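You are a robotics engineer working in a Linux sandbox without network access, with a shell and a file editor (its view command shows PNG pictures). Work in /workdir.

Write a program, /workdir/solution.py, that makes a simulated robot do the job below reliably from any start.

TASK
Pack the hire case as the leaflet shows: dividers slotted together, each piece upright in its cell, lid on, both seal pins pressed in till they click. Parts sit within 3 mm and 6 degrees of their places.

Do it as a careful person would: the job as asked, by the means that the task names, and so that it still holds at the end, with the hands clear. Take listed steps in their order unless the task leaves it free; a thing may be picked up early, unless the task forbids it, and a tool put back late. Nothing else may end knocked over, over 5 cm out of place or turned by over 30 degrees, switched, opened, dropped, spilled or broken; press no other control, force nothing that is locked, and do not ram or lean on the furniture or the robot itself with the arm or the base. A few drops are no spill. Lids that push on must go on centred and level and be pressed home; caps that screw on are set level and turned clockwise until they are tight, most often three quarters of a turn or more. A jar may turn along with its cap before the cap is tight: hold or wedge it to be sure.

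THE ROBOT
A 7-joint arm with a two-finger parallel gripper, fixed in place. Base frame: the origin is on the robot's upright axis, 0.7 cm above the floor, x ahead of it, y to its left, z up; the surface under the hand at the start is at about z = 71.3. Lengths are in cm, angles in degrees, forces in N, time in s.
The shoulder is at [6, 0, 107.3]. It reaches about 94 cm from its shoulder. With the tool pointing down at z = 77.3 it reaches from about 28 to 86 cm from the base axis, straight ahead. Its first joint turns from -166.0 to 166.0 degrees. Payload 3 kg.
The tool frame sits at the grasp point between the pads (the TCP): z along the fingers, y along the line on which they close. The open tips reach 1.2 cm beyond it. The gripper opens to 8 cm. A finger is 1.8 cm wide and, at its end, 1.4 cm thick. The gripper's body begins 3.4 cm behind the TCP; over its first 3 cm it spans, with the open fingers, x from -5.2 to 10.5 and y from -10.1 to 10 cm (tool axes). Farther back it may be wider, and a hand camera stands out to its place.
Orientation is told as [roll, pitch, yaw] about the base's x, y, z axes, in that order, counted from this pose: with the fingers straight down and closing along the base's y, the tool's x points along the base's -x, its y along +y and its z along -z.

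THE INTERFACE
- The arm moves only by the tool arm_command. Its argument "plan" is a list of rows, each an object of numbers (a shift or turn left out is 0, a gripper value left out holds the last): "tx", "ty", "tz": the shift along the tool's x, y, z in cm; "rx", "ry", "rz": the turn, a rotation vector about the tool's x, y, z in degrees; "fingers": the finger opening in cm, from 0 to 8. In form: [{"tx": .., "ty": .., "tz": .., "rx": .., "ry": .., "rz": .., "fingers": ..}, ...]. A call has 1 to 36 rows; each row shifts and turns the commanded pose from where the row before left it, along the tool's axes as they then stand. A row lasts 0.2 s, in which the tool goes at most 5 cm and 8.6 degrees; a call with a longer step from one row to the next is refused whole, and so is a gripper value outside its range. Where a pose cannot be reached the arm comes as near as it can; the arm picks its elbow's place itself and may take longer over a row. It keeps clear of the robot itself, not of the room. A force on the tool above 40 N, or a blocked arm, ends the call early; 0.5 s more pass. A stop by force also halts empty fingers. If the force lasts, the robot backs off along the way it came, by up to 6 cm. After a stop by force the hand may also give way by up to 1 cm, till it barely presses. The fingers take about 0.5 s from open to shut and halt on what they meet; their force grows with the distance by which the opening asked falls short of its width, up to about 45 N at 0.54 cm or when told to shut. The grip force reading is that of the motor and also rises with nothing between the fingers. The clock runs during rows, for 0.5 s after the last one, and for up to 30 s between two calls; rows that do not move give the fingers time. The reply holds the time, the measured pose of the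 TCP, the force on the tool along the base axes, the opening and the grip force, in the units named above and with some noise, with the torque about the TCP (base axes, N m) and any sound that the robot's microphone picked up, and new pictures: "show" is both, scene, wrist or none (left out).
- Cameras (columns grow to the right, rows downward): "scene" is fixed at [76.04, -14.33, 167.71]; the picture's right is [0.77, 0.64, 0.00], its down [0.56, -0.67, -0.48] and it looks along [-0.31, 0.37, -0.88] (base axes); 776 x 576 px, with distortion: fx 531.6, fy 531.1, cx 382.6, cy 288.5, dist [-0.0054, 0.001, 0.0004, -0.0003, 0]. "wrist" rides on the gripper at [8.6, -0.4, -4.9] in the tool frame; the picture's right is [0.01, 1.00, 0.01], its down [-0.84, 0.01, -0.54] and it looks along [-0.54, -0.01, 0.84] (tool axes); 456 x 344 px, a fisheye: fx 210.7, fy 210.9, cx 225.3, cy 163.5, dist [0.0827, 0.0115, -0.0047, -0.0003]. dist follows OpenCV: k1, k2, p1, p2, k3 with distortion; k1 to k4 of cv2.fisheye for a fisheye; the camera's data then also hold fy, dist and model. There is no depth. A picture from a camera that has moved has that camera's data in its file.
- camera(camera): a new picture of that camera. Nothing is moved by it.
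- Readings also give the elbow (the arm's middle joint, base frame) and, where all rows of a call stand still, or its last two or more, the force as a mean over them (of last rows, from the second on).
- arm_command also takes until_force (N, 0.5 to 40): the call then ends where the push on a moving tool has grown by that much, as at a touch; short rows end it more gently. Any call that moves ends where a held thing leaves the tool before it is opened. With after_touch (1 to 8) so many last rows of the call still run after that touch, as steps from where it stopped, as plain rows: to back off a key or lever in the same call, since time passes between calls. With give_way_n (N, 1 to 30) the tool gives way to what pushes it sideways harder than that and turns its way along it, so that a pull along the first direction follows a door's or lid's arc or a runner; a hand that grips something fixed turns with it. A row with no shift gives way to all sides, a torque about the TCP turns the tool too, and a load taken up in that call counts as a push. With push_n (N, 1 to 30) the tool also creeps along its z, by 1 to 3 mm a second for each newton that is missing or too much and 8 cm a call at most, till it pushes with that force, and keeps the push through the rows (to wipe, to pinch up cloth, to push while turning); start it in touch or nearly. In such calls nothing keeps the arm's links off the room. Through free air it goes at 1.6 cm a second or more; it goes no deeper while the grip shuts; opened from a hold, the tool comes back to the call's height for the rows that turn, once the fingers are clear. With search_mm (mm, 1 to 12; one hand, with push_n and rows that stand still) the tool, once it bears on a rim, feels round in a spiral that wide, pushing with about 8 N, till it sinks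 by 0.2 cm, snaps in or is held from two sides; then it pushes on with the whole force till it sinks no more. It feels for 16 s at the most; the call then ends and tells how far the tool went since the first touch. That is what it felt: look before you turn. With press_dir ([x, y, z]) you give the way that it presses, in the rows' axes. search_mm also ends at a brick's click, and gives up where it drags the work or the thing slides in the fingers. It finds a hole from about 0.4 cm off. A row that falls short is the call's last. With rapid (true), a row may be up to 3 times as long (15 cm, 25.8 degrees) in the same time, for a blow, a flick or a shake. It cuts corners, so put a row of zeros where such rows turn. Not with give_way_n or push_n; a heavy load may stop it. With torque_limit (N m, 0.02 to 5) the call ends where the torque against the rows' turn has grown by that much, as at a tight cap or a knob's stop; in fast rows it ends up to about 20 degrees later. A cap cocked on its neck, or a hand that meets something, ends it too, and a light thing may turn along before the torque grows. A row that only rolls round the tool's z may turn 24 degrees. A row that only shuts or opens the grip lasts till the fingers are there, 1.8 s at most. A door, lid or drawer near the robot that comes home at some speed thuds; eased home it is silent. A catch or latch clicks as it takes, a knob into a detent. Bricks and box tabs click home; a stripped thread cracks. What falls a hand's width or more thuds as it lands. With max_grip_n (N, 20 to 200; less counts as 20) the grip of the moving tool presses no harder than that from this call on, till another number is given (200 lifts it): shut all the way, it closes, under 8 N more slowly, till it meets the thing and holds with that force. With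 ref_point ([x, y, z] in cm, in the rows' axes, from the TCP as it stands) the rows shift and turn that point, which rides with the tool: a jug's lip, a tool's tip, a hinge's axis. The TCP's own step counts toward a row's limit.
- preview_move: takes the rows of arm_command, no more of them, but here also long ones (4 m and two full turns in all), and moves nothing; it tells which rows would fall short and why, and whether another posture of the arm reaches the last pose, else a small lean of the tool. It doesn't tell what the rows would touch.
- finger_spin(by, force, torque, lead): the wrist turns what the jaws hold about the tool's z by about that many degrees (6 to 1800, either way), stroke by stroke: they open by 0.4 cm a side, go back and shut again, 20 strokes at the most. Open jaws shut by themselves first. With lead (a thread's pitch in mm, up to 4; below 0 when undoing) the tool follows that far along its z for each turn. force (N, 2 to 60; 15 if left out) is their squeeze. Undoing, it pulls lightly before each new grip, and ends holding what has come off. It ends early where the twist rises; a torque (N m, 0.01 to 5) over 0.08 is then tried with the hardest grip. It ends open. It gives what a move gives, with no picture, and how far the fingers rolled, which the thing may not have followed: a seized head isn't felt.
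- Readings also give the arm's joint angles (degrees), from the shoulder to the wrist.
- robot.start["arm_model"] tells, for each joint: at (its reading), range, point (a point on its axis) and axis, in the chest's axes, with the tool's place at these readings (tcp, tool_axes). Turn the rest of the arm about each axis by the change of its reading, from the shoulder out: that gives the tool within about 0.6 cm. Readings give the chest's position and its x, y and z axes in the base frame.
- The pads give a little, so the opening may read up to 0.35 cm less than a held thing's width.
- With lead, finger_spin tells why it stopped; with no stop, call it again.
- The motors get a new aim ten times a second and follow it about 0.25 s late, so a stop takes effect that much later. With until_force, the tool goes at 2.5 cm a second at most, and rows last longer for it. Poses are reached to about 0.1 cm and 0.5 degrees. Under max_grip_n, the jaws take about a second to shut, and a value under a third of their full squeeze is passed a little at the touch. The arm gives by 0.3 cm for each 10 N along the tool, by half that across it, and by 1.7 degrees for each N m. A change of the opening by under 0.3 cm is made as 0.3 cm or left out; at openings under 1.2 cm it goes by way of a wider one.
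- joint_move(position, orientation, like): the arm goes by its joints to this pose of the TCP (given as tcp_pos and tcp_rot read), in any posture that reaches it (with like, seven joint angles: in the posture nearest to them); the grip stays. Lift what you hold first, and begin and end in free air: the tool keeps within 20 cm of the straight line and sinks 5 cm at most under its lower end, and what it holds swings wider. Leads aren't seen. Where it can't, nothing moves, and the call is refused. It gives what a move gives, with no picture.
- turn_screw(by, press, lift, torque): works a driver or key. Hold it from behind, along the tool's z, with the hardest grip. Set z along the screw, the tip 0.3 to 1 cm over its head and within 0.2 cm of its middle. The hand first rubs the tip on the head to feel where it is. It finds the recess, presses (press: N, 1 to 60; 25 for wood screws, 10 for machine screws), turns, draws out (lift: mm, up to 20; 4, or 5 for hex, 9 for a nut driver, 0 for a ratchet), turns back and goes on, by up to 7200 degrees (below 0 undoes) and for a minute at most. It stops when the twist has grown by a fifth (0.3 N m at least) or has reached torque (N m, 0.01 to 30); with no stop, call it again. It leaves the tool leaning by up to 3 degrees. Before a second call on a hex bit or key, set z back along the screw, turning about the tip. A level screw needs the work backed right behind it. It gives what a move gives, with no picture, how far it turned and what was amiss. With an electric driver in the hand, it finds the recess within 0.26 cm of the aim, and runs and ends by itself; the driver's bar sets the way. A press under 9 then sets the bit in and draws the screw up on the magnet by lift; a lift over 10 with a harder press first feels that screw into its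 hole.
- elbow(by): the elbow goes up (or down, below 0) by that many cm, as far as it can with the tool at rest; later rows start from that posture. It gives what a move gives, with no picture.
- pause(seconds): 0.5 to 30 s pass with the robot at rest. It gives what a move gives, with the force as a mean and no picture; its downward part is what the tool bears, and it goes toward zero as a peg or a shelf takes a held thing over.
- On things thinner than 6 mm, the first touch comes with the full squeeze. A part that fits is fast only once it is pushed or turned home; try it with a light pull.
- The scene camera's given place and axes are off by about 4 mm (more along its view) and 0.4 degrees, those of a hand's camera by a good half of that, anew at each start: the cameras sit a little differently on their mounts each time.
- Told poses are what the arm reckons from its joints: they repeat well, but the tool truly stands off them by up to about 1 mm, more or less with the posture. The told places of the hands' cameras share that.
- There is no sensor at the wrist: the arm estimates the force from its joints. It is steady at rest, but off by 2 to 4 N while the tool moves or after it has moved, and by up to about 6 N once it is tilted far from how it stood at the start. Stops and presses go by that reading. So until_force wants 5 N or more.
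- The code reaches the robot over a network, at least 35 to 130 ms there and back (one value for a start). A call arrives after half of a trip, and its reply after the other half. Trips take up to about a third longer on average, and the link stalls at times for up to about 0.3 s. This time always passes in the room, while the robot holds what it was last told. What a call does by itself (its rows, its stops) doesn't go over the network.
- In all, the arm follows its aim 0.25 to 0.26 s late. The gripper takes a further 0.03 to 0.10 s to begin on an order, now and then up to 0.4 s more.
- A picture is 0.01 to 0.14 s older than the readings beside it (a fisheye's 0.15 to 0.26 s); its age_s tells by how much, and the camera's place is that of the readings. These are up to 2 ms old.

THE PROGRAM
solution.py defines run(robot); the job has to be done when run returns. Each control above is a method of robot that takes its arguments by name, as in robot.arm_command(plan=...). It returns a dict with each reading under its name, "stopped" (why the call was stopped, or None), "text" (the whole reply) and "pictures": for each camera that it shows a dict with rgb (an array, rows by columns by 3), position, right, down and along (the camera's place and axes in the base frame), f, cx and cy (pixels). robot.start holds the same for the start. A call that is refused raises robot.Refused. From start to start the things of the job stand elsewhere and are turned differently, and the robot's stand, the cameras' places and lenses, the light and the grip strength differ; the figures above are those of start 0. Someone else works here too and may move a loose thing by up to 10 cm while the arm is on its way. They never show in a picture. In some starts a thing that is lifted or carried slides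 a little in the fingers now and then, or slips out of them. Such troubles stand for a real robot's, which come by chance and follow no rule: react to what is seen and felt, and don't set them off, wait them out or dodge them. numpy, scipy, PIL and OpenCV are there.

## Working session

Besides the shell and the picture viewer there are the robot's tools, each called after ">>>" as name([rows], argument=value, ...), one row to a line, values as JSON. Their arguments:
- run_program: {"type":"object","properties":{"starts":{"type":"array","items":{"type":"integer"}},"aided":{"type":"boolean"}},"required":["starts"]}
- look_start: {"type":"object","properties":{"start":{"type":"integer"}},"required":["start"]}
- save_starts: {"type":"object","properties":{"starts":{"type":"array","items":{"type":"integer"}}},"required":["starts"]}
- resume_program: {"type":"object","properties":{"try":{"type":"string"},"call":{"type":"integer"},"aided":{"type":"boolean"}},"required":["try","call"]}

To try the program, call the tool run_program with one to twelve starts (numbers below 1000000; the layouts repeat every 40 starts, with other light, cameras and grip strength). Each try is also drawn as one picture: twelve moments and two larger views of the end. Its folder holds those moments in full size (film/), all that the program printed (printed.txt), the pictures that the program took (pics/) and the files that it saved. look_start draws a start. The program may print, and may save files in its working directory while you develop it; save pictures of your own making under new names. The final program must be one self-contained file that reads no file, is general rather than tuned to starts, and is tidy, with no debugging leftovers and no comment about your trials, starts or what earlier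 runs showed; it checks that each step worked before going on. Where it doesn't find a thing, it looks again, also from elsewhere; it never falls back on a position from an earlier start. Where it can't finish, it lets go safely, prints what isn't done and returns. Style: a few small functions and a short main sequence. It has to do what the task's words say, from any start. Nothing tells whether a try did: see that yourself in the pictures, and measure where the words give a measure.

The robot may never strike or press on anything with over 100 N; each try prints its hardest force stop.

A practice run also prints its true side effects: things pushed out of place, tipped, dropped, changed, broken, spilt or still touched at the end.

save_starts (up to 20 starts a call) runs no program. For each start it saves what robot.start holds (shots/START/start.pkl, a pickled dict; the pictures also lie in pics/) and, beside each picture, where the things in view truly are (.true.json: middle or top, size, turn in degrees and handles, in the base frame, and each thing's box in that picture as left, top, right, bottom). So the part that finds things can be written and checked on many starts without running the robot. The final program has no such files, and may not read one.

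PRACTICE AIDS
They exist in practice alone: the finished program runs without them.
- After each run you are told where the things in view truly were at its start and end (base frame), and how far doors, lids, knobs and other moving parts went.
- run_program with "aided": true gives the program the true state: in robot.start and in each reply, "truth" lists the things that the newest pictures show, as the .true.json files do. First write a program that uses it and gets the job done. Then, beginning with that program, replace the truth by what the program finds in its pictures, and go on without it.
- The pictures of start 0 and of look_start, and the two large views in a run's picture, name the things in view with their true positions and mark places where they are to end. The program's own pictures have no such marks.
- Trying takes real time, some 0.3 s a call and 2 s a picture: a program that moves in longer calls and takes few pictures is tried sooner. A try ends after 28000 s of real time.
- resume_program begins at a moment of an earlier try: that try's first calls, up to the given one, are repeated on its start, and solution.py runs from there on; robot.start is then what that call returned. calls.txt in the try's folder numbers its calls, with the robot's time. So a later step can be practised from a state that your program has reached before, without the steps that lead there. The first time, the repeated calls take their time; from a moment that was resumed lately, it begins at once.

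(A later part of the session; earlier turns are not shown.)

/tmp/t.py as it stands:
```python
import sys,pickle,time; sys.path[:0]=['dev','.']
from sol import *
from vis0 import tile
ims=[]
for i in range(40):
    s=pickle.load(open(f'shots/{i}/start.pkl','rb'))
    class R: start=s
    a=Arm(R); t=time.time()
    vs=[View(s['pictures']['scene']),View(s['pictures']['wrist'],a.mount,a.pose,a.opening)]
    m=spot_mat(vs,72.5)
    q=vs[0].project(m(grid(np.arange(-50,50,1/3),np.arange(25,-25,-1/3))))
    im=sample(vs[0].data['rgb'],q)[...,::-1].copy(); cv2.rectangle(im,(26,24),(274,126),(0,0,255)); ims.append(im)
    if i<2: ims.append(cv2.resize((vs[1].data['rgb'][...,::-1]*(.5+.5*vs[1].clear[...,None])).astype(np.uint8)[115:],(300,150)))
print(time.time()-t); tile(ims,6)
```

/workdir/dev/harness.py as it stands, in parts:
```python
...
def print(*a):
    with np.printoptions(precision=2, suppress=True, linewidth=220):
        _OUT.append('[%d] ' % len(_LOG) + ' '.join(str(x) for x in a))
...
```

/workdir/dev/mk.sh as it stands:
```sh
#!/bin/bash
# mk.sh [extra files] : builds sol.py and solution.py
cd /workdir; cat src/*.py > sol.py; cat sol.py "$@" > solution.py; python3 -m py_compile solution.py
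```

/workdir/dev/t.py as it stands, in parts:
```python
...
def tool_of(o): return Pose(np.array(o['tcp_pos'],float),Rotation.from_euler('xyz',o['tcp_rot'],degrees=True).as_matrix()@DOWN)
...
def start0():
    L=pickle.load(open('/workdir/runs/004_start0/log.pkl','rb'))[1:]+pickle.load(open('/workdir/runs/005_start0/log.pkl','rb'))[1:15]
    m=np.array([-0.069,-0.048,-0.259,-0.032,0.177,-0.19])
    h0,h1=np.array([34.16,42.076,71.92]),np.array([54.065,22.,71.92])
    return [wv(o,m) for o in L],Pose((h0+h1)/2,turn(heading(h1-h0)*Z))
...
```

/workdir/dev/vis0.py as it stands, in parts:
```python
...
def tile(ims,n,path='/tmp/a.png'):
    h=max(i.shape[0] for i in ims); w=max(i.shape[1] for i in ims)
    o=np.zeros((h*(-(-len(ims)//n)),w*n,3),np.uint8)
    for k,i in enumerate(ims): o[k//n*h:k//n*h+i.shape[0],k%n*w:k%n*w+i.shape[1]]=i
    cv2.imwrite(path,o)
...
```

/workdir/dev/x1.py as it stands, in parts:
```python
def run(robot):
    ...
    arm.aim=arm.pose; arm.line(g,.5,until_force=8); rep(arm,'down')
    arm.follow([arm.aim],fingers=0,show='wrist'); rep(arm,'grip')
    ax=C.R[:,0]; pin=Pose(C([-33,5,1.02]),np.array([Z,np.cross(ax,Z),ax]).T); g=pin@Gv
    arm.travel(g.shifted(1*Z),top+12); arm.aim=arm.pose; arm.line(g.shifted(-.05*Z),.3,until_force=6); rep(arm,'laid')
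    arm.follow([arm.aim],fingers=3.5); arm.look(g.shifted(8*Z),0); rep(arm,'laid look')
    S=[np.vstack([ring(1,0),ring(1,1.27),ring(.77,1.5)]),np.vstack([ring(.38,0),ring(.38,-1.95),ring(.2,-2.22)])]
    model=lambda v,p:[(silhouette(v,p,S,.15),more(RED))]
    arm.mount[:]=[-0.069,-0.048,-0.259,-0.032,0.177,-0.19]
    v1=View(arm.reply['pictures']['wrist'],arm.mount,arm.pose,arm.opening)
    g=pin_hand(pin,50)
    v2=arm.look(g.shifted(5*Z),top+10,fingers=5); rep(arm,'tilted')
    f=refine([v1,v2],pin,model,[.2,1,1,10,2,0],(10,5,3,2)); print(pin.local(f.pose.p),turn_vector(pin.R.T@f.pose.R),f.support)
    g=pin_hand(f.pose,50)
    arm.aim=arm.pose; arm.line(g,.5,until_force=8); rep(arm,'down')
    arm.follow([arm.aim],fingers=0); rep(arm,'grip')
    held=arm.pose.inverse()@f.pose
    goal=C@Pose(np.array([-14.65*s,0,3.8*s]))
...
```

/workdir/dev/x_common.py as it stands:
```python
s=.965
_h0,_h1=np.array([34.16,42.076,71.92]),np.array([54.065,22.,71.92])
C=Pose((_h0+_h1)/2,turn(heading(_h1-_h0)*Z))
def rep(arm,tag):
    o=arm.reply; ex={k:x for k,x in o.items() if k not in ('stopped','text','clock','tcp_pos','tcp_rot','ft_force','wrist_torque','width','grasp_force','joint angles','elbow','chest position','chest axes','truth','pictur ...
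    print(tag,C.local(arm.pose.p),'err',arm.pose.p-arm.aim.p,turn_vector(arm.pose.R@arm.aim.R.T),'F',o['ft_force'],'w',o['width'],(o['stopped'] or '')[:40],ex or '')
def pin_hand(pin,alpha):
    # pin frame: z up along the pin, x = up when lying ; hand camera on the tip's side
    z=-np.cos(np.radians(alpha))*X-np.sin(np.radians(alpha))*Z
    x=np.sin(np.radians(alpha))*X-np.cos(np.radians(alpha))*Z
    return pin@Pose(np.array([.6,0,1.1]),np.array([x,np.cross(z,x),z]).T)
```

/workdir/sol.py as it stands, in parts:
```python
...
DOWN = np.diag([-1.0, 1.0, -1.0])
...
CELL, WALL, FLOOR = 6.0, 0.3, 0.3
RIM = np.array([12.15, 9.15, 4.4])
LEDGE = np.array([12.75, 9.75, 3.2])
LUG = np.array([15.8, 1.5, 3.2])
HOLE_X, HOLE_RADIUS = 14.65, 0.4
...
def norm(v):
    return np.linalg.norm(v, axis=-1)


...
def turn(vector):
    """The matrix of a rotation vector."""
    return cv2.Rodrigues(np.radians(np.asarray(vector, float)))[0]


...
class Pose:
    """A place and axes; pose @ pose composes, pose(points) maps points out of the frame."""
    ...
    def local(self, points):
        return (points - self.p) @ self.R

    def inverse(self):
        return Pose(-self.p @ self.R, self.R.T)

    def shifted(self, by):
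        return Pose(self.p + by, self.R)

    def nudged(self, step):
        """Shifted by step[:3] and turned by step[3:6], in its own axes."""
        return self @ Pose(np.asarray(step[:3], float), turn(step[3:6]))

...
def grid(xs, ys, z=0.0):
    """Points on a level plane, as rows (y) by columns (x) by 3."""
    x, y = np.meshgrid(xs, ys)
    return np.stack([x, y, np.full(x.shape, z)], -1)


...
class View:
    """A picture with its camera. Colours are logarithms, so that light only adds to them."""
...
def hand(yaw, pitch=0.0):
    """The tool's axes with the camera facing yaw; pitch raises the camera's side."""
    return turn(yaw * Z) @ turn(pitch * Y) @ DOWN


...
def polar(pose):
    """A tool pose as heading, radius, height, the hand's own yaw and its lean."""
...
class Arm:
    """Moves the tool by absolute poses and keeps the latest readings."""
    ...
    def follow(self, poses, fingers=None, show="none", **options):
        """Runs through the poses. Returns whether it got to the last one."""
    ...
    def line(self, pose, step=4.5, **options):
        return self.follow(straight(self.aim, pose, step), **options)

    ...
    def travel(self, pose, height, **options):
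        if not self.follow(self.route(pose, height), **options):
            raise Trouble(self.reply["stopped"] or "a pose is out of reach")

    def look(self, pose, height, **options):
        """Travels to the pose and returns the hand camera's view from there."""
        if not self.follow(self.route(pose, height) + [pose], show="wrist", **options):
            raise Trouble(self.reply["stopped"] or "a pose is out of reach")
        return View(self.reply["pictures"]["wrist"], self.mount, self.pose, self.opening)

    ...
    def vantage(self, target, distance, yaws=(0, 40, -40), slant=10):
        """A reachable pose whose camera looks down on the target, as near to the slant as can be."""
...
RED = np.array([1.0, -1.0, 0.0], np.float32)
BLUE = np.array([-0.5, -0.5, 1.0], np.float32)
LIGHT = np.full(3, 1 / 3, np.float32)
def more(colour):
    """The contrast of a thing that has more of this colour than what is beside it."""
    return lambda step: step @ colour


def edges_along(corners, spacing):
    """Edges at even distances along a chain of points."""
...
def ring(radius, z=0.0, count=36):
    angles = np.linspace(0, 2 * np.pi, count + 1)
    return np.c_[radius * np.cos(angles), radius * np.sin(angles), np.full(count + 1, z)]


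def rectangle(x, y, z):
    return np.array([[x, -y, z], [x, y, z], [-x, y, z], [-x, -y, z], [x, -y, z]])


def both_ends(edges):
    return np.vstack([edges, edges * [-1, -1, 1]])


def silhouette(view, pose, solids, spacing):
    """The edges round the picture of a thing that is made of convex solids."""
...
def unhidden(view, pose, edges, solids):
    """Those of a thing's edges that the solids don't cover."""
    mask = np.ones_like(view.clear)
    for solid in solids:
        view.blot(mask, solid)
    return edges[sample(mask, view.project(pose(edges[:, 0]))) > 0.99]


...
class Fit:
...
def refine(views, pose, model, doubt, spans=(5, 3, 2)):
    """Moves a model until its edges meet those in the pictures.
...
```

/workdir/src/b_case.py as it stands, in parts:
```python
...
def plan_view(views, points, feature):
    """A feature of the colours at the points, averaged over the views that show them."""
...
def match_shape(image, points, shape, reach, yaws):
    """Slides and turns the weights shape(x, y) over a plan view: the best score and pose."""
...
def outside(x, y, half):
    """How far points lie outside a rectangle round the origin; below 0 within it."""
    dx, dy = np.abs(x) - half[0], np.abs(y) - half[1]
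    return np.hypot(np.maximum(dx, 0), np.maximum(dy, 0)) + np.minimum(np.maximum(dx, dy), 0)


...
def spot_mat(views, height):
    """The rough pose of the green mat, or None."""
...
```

```bash
cd /workdir; cat runs/008_start0/out.txt
```

```text
[2] over [-27.7    2.43  15.17] err [-0.05 -0.02 -0.03] [ 0.01 -0.14  0.03] F [1.5, 0.3, 1.2] w 4.0  
[3] near [-27.69   2.47   7.7 ] err [-0.02 -0.   -0.  ] [ 0.01 -0.14  0.03] F [0.1, 0.9, 0.9] w 4.0  
[4] down [-27.7    2.48   5.12] err [-0.02  0.02 -0.08] [ 0.01 -0.14  0.13] F [0.2, 2.4, 1.3] w 4.0  
[5] settle [-27.69   2.47   5.25] err [-0.02 -0.    0.05] [ 0.01 -0.14  0.03] F [0.1, 1.8, 0.8] w 4.0  
[6] settle [-27.61   2.48   5.23] err [ 0.05 -0.05  0.03] [-0.03  0.56 -0.07] F [0.6, 1.5, 1.1] w 4.0  
[7] grip [-27.65   2.46   5.25] err [-0.   -0.03  0.05] [ 0.11  0.57 -0.07] F [0.2, 1.1, 0.7] w 1.28  {'mean force': [0.85, 1.44, 0.75]}
[8] slide [-29.09   2.43   5.44] err [ 0.02 -0.1  -0.06] [-0.03  0.56  0.03] F [0.9, 0.0, -1.9] w 1.28  
[9] up [-29.15   2.46  15.5 ] err [ 0.   -0.04 -0.  ] [-0.03  0.56  0.03] F [0.4, 0.4, -3.5] w 1.28  
[10] hover [ 0.09 -0.08 12.22] err [ 0.01 -0.12 -0.07] [-0.14  0.28 -0.25] F [0.1, 2.3, -1.2] w 1.28  {'mean force': [0.12, 1.8, -1.31]}
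[11] hover2 [-0.05 -0.02 10.09] err [-0.05  0.02 -0.  ] [ 0.14 -0.14 -0.15] F [0.0, 0.9, -0.1] w 1.28  
[12] on [-0.01  0.02  8.43] err [0.02 0.02 0.  ] [0.21 0.35 0.25] F [1.0, 0.7, -1.7] w 1.28 stopped in row 8: the force on the tool  {'stopped in row 8': "the force on the tool changed by as much as was asked; the commanded pose now lies on the row's line, as far along as the tool got"}
[13] still [-0.01  0.02  8.44] err [0.02 0.02 0.01] [0.21 0.35 0.25] F [1.1, 0.5, -1.4] w 1.28  {'mean force': [1.09, 0.55, -1.3]}
[14] press [-0.01  0.05  8.41] err [0.04 0.04 0.38] [0.28 0.28 0.25] F [-0.8, -1.4, 7.5] w 1.28  
[15] open [-0.02  0.06  8.42] err [0.04 0.05 0.39] [0.21 0.35 0.25] F [0.6, 0.9, -0.6] w 3.97  {'mean force': [0.49, 0.75, -0.98]}
[16] look [-0.27  1.86 20.08] err [ 0.05  0.01 -0.08] [0.22 0.18 0.06] F [-1.1, 0.2, 0.7] w 7.97  {'mean force': [-0.81, -0.03, 0.61]}
[16] [18.73 35.88 73.44 90.04  0.   -0.  ]
[17] pin over [ 11.72 -17.38   7.44] err [ 0.04 -0.04 -0.08] [0.03 0.22 0.12] F [-0.4, 0.5, 1.1] w 3.54  
[18] down [ 11.76 -17.37   1.95] err [ 0.08 -0.06 -0.  ] [-0.07  0.51  0.12] F [0.7, 0.4, 0.1] w 3.54 stopped in row 12: the force on the tool {'stopped in row 12': "the force on the tool changed by as much as was asked; the commanded pose now lies on the row's line, as far along as the tool got"}
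[19] grip [ 11.77 -17.3    2.  ] err [ 0.13 -0.02  0.05] [-0.13  0.06  0.22] F [-0.5, -0.6, 3.0] w 1.86  {'mean force': [-0.13, -0.29, 3.66]}
[21] laid [-32.31   5.     1.98] err [-0.06  0.05  0.  ] [-0.07 -0.07 -0.05] F [0.7, 0.2, 1.5] w 1.86 stopped in row 4: the force on the tool  {'stopped in row 4': "the force on the tool changed by as much as was asked; the commanded pose now lies on the row's line, as far along as the tool got"}
[23] laid look [-32.33   4.95   9.5 ] err [-0.09  0.02 -0.02] [-0.07 -0.07 -0.05] F [-0.5, 0.7, 0.7] w 3.54  {'mean force': [-0.43, 0.69, 1.03]}
[24] tilted [-31.94   4.94   6.62] err [-0.07 -0.01  0.  ] [-0.07 -0.07  0.35] F [0.5, 0.5, 0.3] w 4.96  
[24] [0.04 0.02 0.08] [ 0.07 -0.85 -0.  ] 1.0
[25] down [-31.84   5.01   1.6 ] err [-0.01  0.04 -0.04] [ 0.08 -0.01 -0.1 ] F [-0.1, -0.5, 1.1] w 4.96  
[26] grip [-31.85   5.     1.62] err [-0.02  0.04 -0.02] [ 0.08 -0.01 -0.1 ] F [-0.1, -0.4, 1.1] w 1.88  {'mean force': [-0.16, -0.52, 1.19]}
[27] [55.57 50.5  76.65 79.21 39.26 -7.37] every row is in reach
[28] hover [-13.56  -0.07  14.67] err [-0.03 -0.03 -0.06] [-0.16  0.24 -0.2 ] F [-0.2, 0.7, -0.5] w 1.88  
[28] in hand [-0.05  0.03  0.01] [-0.47  3.61  0.  ] 0.7272727272727273
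Traceback (most recent call last):
  File "solution.py", line 602, in run
    _run(_Spy(robot))
    ~~~~^^^^^^^^^^^^^
  File "solution.py", line 566, in run
    arm.aim=arm.pose; arm.look(h.shifted(2.7*Z),0); rep(arm,'low')
                      ~~~~~~~~^^^^^^^^^^^^^^^^^^^^
  File "solution.py", line 309, in look
    raise Trouble(self.reply["stopped"] or "a pose is out of reach")
<run_path>.Trouble: stopped in row 4: the force on the tool passed its limit at 91 N (the readings are from after the stop); the commanded pose is now the measured one

cpu 0 calls 29 pics 14
```

```bash
cd /workdir && cat > dev/pics.py <<'E'
import sys,glob,cv2
sys.path.insert(0,'/workdir/dev')
from vis0 import tile
run=glob.glob('/workdir/runs/%03d_*'%int(sys.argv[1]))[0]
fs=sorted(glob.glob(run+'/pics/*wrist.png'),key=lambda f:int(f.split('/')[-1].split('_')[0])); num=lambda f:int(f.split('/')[-1].split('_')[0])
a,b=(int(sys.argv[2]),int(sys.argv[3])) if len(sys.argv)>3 else (0,9999)
k=float(sys.argv[4]) if len(sys.argv)>4 else 1
ims=[cv2.resize(cv2.putText(cv2.imread(f),str(num(f)),(6,24),0,.8,(0,255,255),2),None,fx=k,fy=k,interpolation=cv2.INTER_AREA if k<1 else cv2.INTER_CUBIC) for f in fs if a<=num(f)<=b]
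tile(ims,min(len(ims),int(1850/456/k)))
E
python3 dev/pics.py 8 1 99 .8; ls runs/008_start0/film
```

```text
00_0s.png
01_6s.png
02_11s.png
03_11s.png
04_17s.png
05_26s.png
06_33s.png
07_40s.png
08_47s.png
09_47s.png
10_58s.png
11_59s.png
```

View /tmp/a.png

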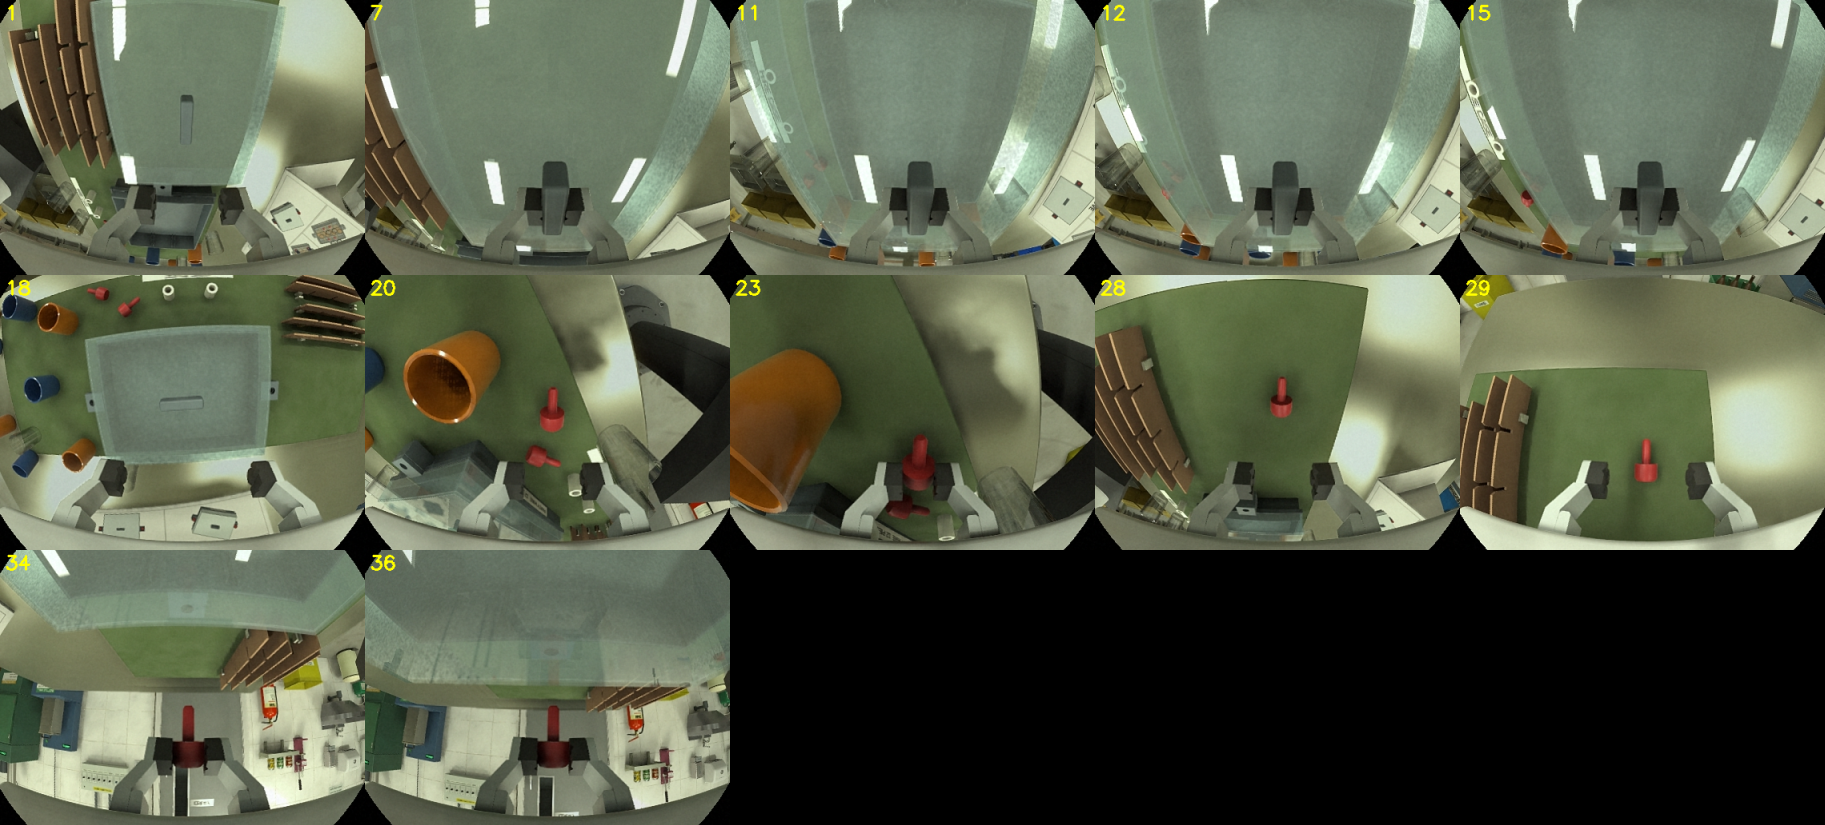

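View /workdir/runs/008_start0/film.png

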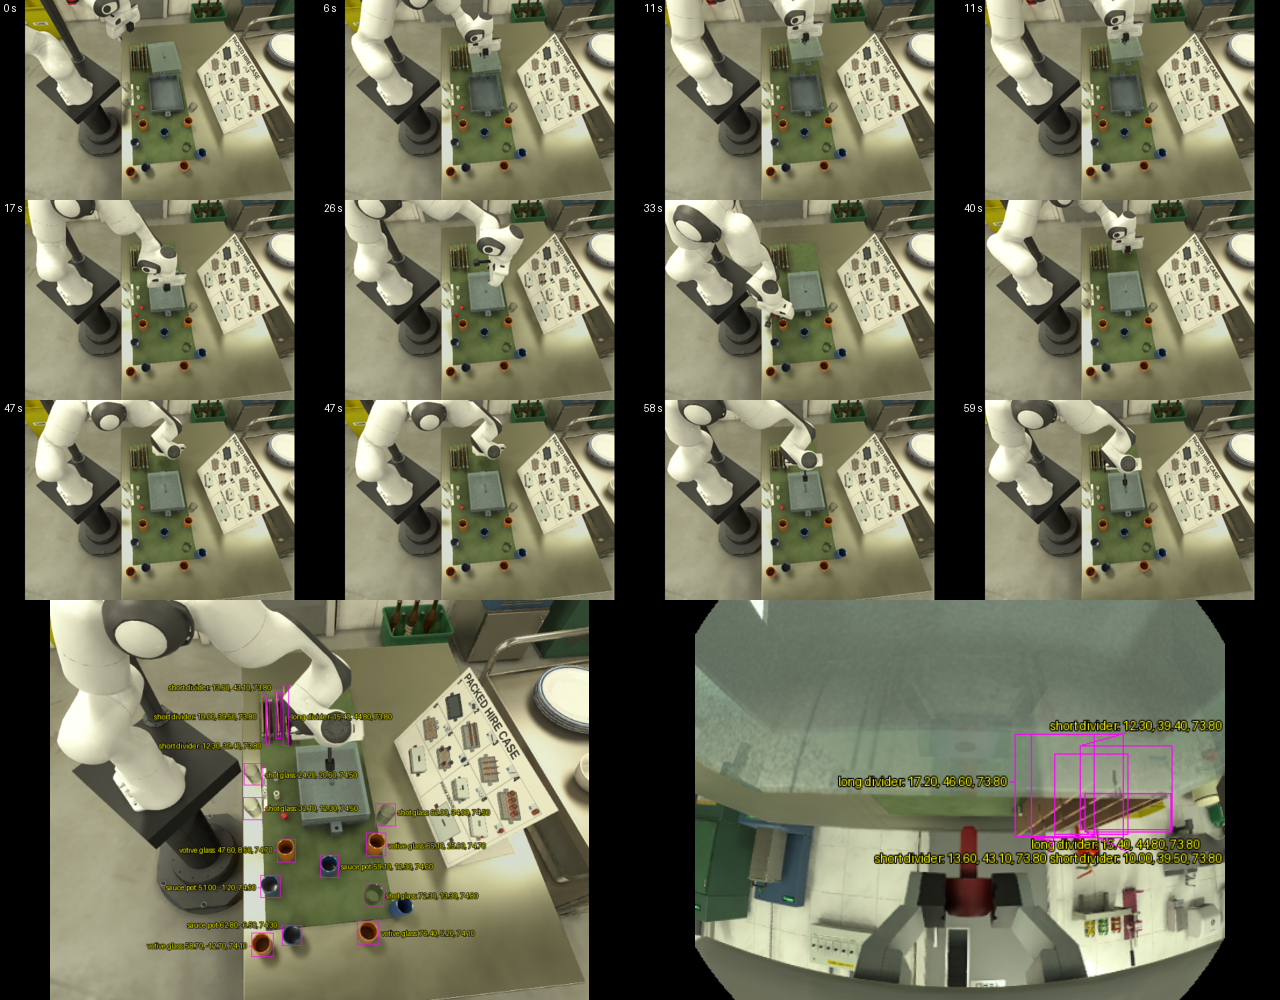

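```bash
cd /workdir
tail -12 runs/008_start0/calls.txt; cat > dev/x2.py <<'E'
def run(robot):
    st=dict(robot.start); 
    if 'wrist' not in st['pictures']: robot.start=robot.arm_command(plan=[{'tx':0}],show='wrist')
    arm=Arm(robot); top=C.p[2]; rep(arm,'start')
    S=[np.vstack([ring(1,0),ring(1,1.27),ring(.77,1.5)]),np.vstack([ring(.38,0),ring(.38,-1.95),ring(.2,-2.22)])]
    model=lambda v,p:[(silhouette(v,p,S,.15),more(RED))]
    arm.mount[:]=[-0.069,-0.048,-0.259,-0.032,0.177,-0.19]
    held=pin_hand(Pose(np.zeros(3)),50).inverse()
    goal=C@Pose(np.array([-14.65*s,0,3.8*s]),turn(180*Z))
    h=goal@held.inverse()
    v=arm.look(h.shifted(10*Z),top+16); rep(arm,'hover')
    arm.line(h.shifted(2.7*Z),1,until_force=8); rep(arm,'low')
    arm.follow([arm.aim]*2,show='wrist'); rep(arm,'still')
    arm.line(h.shifted(.5*Z),.2,until_force=6); rep(arm,'in')
    arm.follow([arm.aim]*3,show='wrist'); rep(arm,'still')
    arm.follow([arm.aim]*2,fingers=4,show='wrist'); rep(arm,'open')
    arm.line(arm.aim.shifted(6*Z),2)
    p=goal@Pose(np.array([0,0,2.7]),hand(0))
    arm.look(p.shifted(6*Z),top+14,fingers=0); rep(arm,'over')
    arm.line(p.shifted(-1.2*Z),.5,until_force=5); rep(arm,'touch')
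    for i in range(12):
        ok=arm.follow([arm.aim.shifted(-.2*Z)]*3); rep(arm,'press')
        if not ok or arm.reply['ft_force'][2]>28: break
    arm.look(p.shifted(8*Z),0); rep(arm,'end')
    arm.look(h.shifted(8*Z),top+14,fingers=8); rep(arm,'side')
    p=C@Pose(np.array([0,0,9.1*s+1.2]),hand(90))
    arm.travel(p.shifted(4*Z),top+16,fingers=0)
    arm.line(p.shifted(-1.2*Z),.5,until_force=5); rep(arm,'touch lid')
    for i in range(6):
        ok=arm.follow([arm.aim.shifted(-.2*Z)]*3); rep(arm,'press')
        if not ok or arm.reply['ft_force'][2]>28: break
    arm.line(p.shifted(8*Z))
E
dev/mk.sh dev/x_common.py dev/x2.py dev/harness.py
```

```text
17 33.2 s arm_command
18 34.2 s arm_command
19 40.3 s arm_command
20 41.8 s arm_command
21 42.5 s arm_command
22 44.0 s arm_command
23 46.8 s arm_command
24 49.4 s arm_command
25 50.5 s arm_command
26 50.6 s preview_move
27 57.7 s arm_command
28 59.0 s arm_command
```

>>> resume_program(try="008_start0", call=25)

```text
start 0: the program ran to its end; ended at 113 s after 32 calls; force stops 0; side effects: none; picture: runs/009_start0/film.png
truly, at the start (base frame, cm): long divider middle [15.4, 44.8, 73.8], turned 135.0 degrees; long divider middle [17.2, 46.6, 73.8], turned 135.0 degrees; short divider middle [10.0, 39.5, 73.8], turned 135.0 degrees; short divider middle [12.3, 39.4, 73.8], turned 135.0 degrees; short divider middle [13.6, 43.1, 73.8], turned 135.0 degrees; shot glass middle [24.2, 20.6, 74.5], turned -178.0 degrees; shot glass middle [32.1, 12.3, 74.5], turned 31.0 degrees; shot glass middle [72.3, 13.3, 74.8], turned 153.0 degrees; shot glass middle [62.0, 34.0, 74.5], turned 35.0 degrees; votive glass middle [58.7, -12.7, 74.1], turned -154.0 degrees; votive glass middle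 [76.4, 5.2, 74.1], turned -153.0 degrees; votive glass middle [65.1, 25.0, 74.7], turned -31.0 degrees; votive glass middle [47.6, 8.6, 74.7], turned 37.0 degrees; sauce pot middle [51.0, -1.2, 74.6], turned 104.0 degrees; sauce pot middle [62.8, -6.5, 74.3], turned 109.0 degrees; sauce pot middle [59.1, 12.3, 74.6], turned 93.0 degrees
truly, at the end (base frame, cm): long divider middle [15.4, 44.9, 73.8], turned 135.0 degrees; long divider middle [17.2, 46.6, 73.8], turned 135.0 degrees; short divider middle [10.0, 39.6, 73.8], turned 135.0 degrees; short divider middle [12.3, 39.4, 73.8], turned 135.0 degrees; short divider middle [13.6, 43.1, 73.8], turned 135.0 degrees; shot glass middle [24.2, 20.6, 74.5], turned -178.0 degrees; shot glass middle [32.1, 12.4, 74.5], turned 31.0 degrees; shot glass middle [72.3, 13.3, 74.8], turned 153.0 degrees; shot glass middle [62.0, 34.0, 74.5], turned 35.0 degrees; votive glass middle [58.7, -12.7, 74.1], turned -154.0 degrees; votive glass middle [76.4, 5.2, 74.1], turned -153.0 degrees; votive glass middle [65.1, 25.0, 74.7], turned -31.0 degrees; votive glass middle [47.6, 8.6, 74.7], turned 37.0 degrees; sauce pot middle [51.0, -1.2, 74.6], turned 104.0 degrees; sauce pot middle [62.8, -6.5, 74.3], turned 108.0 degrees; sauce pot middle [59.1, 12.3, 74.6], turned 93.0 degrees
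cpu 0 calls 33 pics 8
```

```bash
cd /workdir && sed -i "s/ and 'allow' not in k/ and 'allow' not in k and 'stopped' not in k and 'mean' not in k/" dev/x_common.py; cut -c1-200 runs/009*/out.txt; python3 dev/pics.py 9 1 999 1
```

```text
[2] start [-31.87   5.     1.63] err [0. 0. 0.] [0. 0. 0.] F [-0.2, -0.5, 1.3] w 1.88  {'mean force': [-0.15, -0.48, 1.24]}
[3] hover [-14.72  -0.01  14.73] err [ 0.   -0.02 -0.04] [ 0.23 -0.09 -0.06] F [0.3, 1.1, 2.2] w 1.88  
[4] low [-14.72   0.01   7.4 ] err [ 0.02 -0.   -0.07] [ 0.18 -0.04 -0.13] F [0.9, -2.0, 1.1] w 1.88  
[5] still [-14.71   0.01   7.42] err [ 0.02 -0.01 -0.05] [ 0.18 -0.04 -0.03] F [0.9, -2.1, 1.1] w 1.88  {'mean force': [0.96, -2.05, 1.09]}
[6] in [-14.82  -0.03   6.1 ] err [-0.08  0.04  0.  ] [ 0.25  0.03 -0.03] F [0.0, -0.2, 1.6] w 1.88 stopped in row 9: the force on the tool  {'stopped in row 9': "the force on the tool changed by as m
[7] still [-14.75  -0.02   6.23] err [-0.03 -0.    0.13] [ 0.3  -0.02 -0.06] F [-0.2, 1.9, 3.8] w 1.88  {'mean force': [-0.31, 1.26, 2.94]}
[8] open [-14.76  -0.01   6.13] err [-0.03  0.01  0.03] [ 0.3  -0.02 -0.06] F [0.3, 0.4, 2.1] w 3.97  {'mean force': [0.24, 0.63, 2.46]}
[10] over [-14.12  -0.05  12.51] err [-0.03 -0.05  0.14] [ 0.07 -0.21 -0.05] F [0.2, 2.0, 1.1] w 0.0  
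[11] touch [-14.17  -0.     7.8 ] err [-0.03  0.02  0.  ] [ 0.07 -0.21 -0.05] F [0.8, 0.9, -0.1] w 0.0 stopped in row 12: the force on the tool {'stopped in row 12': "the force on the tool changed by 
[12] press [-14.17  -0.     7.63] err [-0.03  0.02  0.03] [ 0.07 -0.21 -0.05] F [0.0, 1.0, 0.7] w 0.0  {'mean force': [0.05, 1.01, 0.66]}
[13] press [-14.15  -0.     7.41] err [-0.01  0.    0.01] [ 0.07 -0.21 -0.05] F [-0.3, 0.9, 1.8] w 0.0  {'mean force': [-0.37, 1.12, 1.79]}
[14] press [-14.18  -0.01   7.23] err [-0.04  0.02  0.03] [ 0.07 -0.21 -0.05] F [-1.0, 1.2, 2.6] w 0.0  {'mean force': [-0.82, 1.2, 2.61]}
[15] press [-14.16   0.02   7.2 ] err [0.   0.03 0.2 ] [ 0.07 -0.21 -0.05] F [-0.9, 0.8, 5.0] w 0.0  {'mean force': [-0.99, 0.79, 5.09]}
[16] press [-14.16   0.01   7.12] err [-0.01  0.02  0.32] [ 0.14 -0.28 -0.05] F [-0.8, 0.5, 7.9] w 0.0  {'mean force': [-0.93, 0.57, 7.85]}
[17] press [-14.16   0.04   7.03] err [0.01 0.04 0.43] [ 0.14 -0.28 -0.05] F [-1.0, 0.0, 10.9] w 0.0  {'mean force': [-0.96, -0.07, 10.98]}
[18] press [-14.15  -0.01   6.66] err [-0.02  0.    0.26] [ 0.14 -0.28 -0.05] F [0.1, 0.6, 6.5] w 0.0  {'mean force': [0.16, 0.71, 6.57]}
[19] press [-14.16   0.02   6.52] err [0.   0.03 0.32] [ 0.07 -0.21 -0.05] F [-1.0, 0.3, 5.9] w 0.0  {'mean force': [-1.06, 0.3, 6.02], 'heard': 'snap'}
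[20] press [-14.16   0.02   6.43] err [0.   0.03 0.43] [ 0.07 -0.21 -0.05] F [-1.5, -1.5, 10.7] w 0.0  {'mean force': [-1.47, -1.49, 10.59]}
[21] press [-14.16   0.04   6.42] err [0.01 0.04 0.62] [ 0.14 -0.14 -0.05] F [-2.4, -3.1, 15.8] w 0.0  {'mean force': [-2.58, -3.13, 15.73]}
[22] press [-14.17   0.05   6.42] err [0.01 0.05 0.82] [ 0.28 -0.28 -0.05] F [-1.7, -2.6, 19.7] w 0.0  {'mean force': [-1.49, -2.82, 19.79]}
[23] press [-14.17   0.06   6.42] err [0.02 0.06 1.02] [ 0.28 -0.28 -0.15] F [-2.6, -4.1, 24.7] w 0.0  {'mean force': [-2.47, -4.32, 24.81]}
[24] end [-14.14  -0.07  14.39] err [-0.05 -0.05  0.02] [ 0.07 -0.21 -0.05] F [0.1, 1.1, -0.7] w 0.0  {'mean force': [-0.12, 0.73, -0.43]}
[25] side [-14.68  -0.06  12.79] err [-0.01 -0.08  0.02] [ 0.25  0.03 -0.03] F [0.7, 0.8, 3.9] w 7.95  
[27] touch lid [ 0.07 -0.01 10.15] err [ 0.04 -0.06  0.  ] [ 0.21 -0.07 -0.05] F [-0.3, 1.3, 3.1] w 0.0 stopped in row 10: the force on the tool {'stopped in row 10': "the force on the tool changed by
[28] press [ 0.07 -0.01 10.14] err [ 0.04 -0.06  0.19] [ 0.21 -0.07 -0.05] F [-1.1, 0.4, 7.7] w 0.0  {'mean force': [-1.01, 0.25, 7.6]}
[29] press [ 0.07 -0.01 10.14] err [ 0.05 -0.06  0.39] [ 0.21 -0.07 -0.05] F [-2.2, -0.9, 12.9] w 0.0  {'mean force': [-2.3, -0.88, 12.96]}
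[30] press [ 0.07 -0.01 10.14] err [ 0.05 -0.06  0.59] [ 0.21 -0.07 -0.05] F [-3.5, -1.9, 18.2] w 0.0  {'mean force': [-3.6, -1.95, 18.31]}
[31] press [ 0.07  0.01 10.13] err [ 0.06 -0.05  0.78] [ 0.21 -0.07 -0.05] F [-5.0, -3.0, 23.6] w 0.0  {'mean force': [-4.95, -3.03, 23.6]}
[32] press [ 0.07  0.01 10.13] err [ 0.06 -0.05  0.98] [ 0.28 -0.14 -0.05] F [-6.2, -4.1, 28.9] w 0.0  {'mean force': [-6.29, -4.12, 28.99]}
cpu 0 calls 33 pics 8
```

View /tmp/a.png

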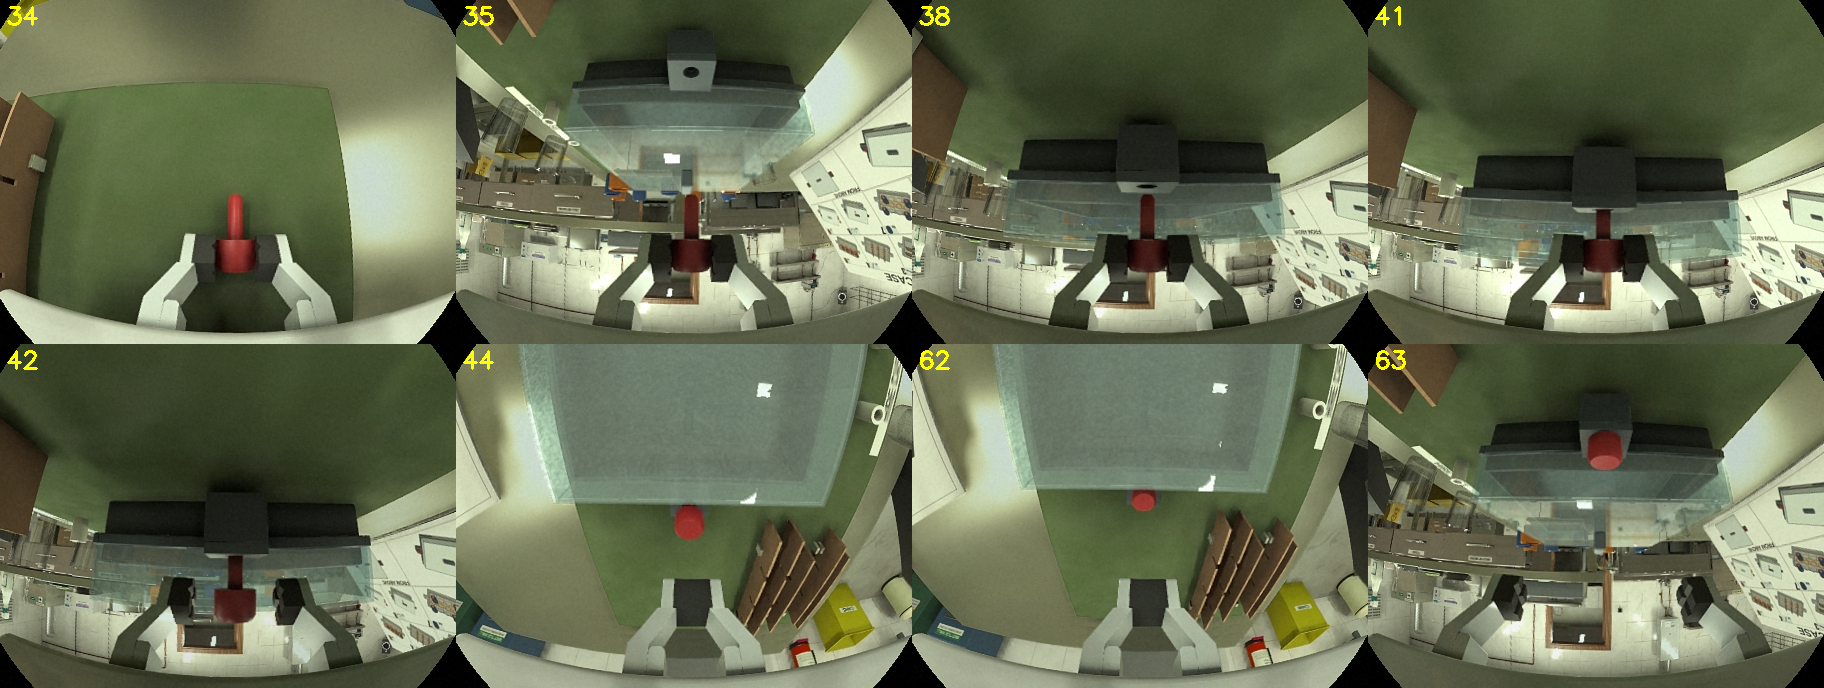

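```bash
cd /workdir
cat >> src/b_case.py <<'E'


def spot_case(views, near):
    """The rough pose of the case, which stands out from the mat, within 15 cm of a pose."""
    def shape(x, y):
        out = np.minimum(outside(x, y, LEDGE), outside(x, y, LUG))
        return np.where(out < 0, -0.4 - 0.6 * (out > -2.5), 1.0 * (out < 2.5))

    points = near.p + grid(*[np.arange(-30, 30, 0.4)] * 2, LEDGE[2])
    image = plan_view(views, points, greenness)
    pose = match_shape(image, points, shape, 20, near.yaw + np.arange(-40, 40, 1.5))[1]
    return pose.shifted(-LEDGE[2] * Z)


def lug_edges(height):
    x, y, _ = LUG
    return both_ends(edges_along([[x - 2.4, -y, height], [x, -y, height], [x, y, height], [x - 2.4, y, height]], 0.4))


def hole_edges(radius, height):
    return both_ends(edges_along(ring(radius, height) + HOLE_X * X, 0.16))


def case_model(scale):
    outer = edges_along(rectangle(*RIM), 1.0)
    inner = edges_along(rectangle(*RIM - [WALL, WALL, 0])[::-1], 1.0)
    lugs, holes = lug_edges(LUG[2]), hole_edges(HOLE_RADIUS, LUG[2])

    def model(view, pose):
        body = [pose(scale * rectangle(*RIM))]
        return [(scale * np.vstack([outer, inner]), more(LIGHT)),
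                (unhidden(view, pose, scale * lugs, body), more(LIGHT + BLUE / 2)),
                (unhidden(view, pose, scale * holes, body), more(-LIGHT))]
    return model
E
cat > dev/x3.py <<'E'
def run(robot):
    arm=Arm(robot)
    pics=robot.start['pictures']
    views=[View(pics['scene']),View(pics['wrist'],arm.mount,arm.pose,arm.opening)]
    mat=spot_mat(views,72.5); H=mat.p[2]+18
    V=[arm.look(arm.vantage(mat.p,40),H,fingers=8)]
    case=spot_case(V,mat)
    f=refine(V,case,case_model(1),[1,1,1,0,0,3],(6,4,2)); case=f.pose; print(case.p,case.yaw,f.support)
    for x,dist,yaw,slant in [(0,27,-90,5),(0,24,0,20),(0,27,90,5),(0,24,170,20)]:
        V.append(arm.look(arm.vantage(case([x,0,4]),dist,(yaw,),slant),H))
    f=refine(V,case,case_model(1),[1,1,2,0,0,3,.04,.2,.2,.3,.3,.3,.3],(8,5,3,2)); case=f.pose; print(case.p,case.yaw,f.growth,f.support,arm.mount)
    for x,dist,yaw,slant in [(-13,15,90,-5),(13,15,-90,-5)]:
        V.append(arm.look(arm.vantage(case([x,0,4]),dist,(yaw,),slant+8),H-4))
    for x,y,d in [(14,-17,27),(36,-17,27),(36,6,27),(16,8,27),(-8,8,27),(-29,3,28),(-30,-11,23),(-30,-19,23),(-8,-17,27)]:
        V.append(arm.look(arm.vantage(case([x,y,0]),d,slant=4),H))
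E
dev/mk.sh dev/x3.py dev/harness.py; cat > dev/fake.py <<'E'
class Fake:
    class Refused(Exception): pass
    def __init__(s,k):
        s.start=pickle.load(open('/workdir/shots/%d/start.pkl'%k,'rb')); s.P=tool_of(s.start); s.low=999
    def arm_command(s,plan,**kw):
        for r in plan:
            st=[r.get(k,0) for k in ('tx','ty','tz','rx','ry','rz')]; assert norm(st[:3])<=5 and norm(st[3:])<=8.6,st
            s.P=s.P.nudged(st); s.low=min(s.low,s.P.p[2])
        o=dict(s.start); o['tcp_pos']=s.P.p; o['tcp_rot']=Rotation.from_matrix(s.P.R@DOWN).as_euler('xyz',degrees=True); o['stopped']=None
        if kw.get('show')=='wrist': print(len(plan),polar(s.P).round(0),round(s.low))
        return o
E
python3 - <<'E'
exec(open('/workdir/dev/t.py').read()); exec(open('/workdir/dev/fake.py').read())
V,C=start0()
t=time.time(); c=spot_case([V[3]],C.nudged([3,-4,.6,0,0,5])); print(C.local(c.p),c.yaw-C.yaw,time.time()-t)
f=refine([V[3]],c,case_model(1),[1,1,1,0,0,3],(6,4,2)); print(C.local(f.pose.p),f.support)
V[0].mount[:]=0
f=refine([V[i] for i in (3,15,21,22)],f.pose,case_model(1),[1,1,2,0,0,3,.04,.2,.2,.3,.3,.3,.3],(8,5,3,2)); print(C.local(f.pose.p),f.growth,f.support,V[0].mount,time.time()-t)
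spot_case=lambda *a:C; refine=lambda *a:Fit(C,1,1)
exec(open('dev/x3.py').read()); run(Fake(0))
E
```

```text
[-0.409 -0.62   0.6  ] 1.0 0.09490323066711426
[-0.386 -0.203 -0.266] 0.425
[-0.028 -0.013 -0.275] 0.9736752542889141 0.996005326231691 [-0.016 -0.045 -0.135  0.055  0.095 -0.424] 0.18419933319091797
11 [ 44.  45. 104.  -1.   0.  18.] 99
[44.112 32.038 71.92 ] -45.24505436469896 1
19 [ 36.  50.  95. -86.  23.   2.] 95
18 [41. 49. 92. -1.  0.  8.] 92
18 [ 44.  49.  95.  86. -23.   2.] 92
17 [ 39.  50.  92. 171.  -1.  -8.] 92
[44.112 32.038 71.92 ] -45.24505436469896 1 1 [0. 0. 0. 0. 0. 0.]
16 [ 61.  50.  83.  84. -25.   2.] 83
3 [ 20.  53.  83. -85.  25.   2.] 83
20 [16. 41. 91. -1.  0. 24.] 83
9 [-6. 56. 91. -0.  0. 24.] 83
10 [ 9. 74. 92. -0.  0. 14.] 83
9 [26. 65. 91. -0.  0. 24.] 83
10 [49. 62. 91. -0.  0. 24.] 83
9 [71. 62. 92. -0.  0. 24.] 83
8 [79. 51. 87. -1.  0. 24.] 83
7 [86. 44. 87. -1.  0. 24.] 83
11 [52. 37. 91. -1.  0. 24.] 83
```

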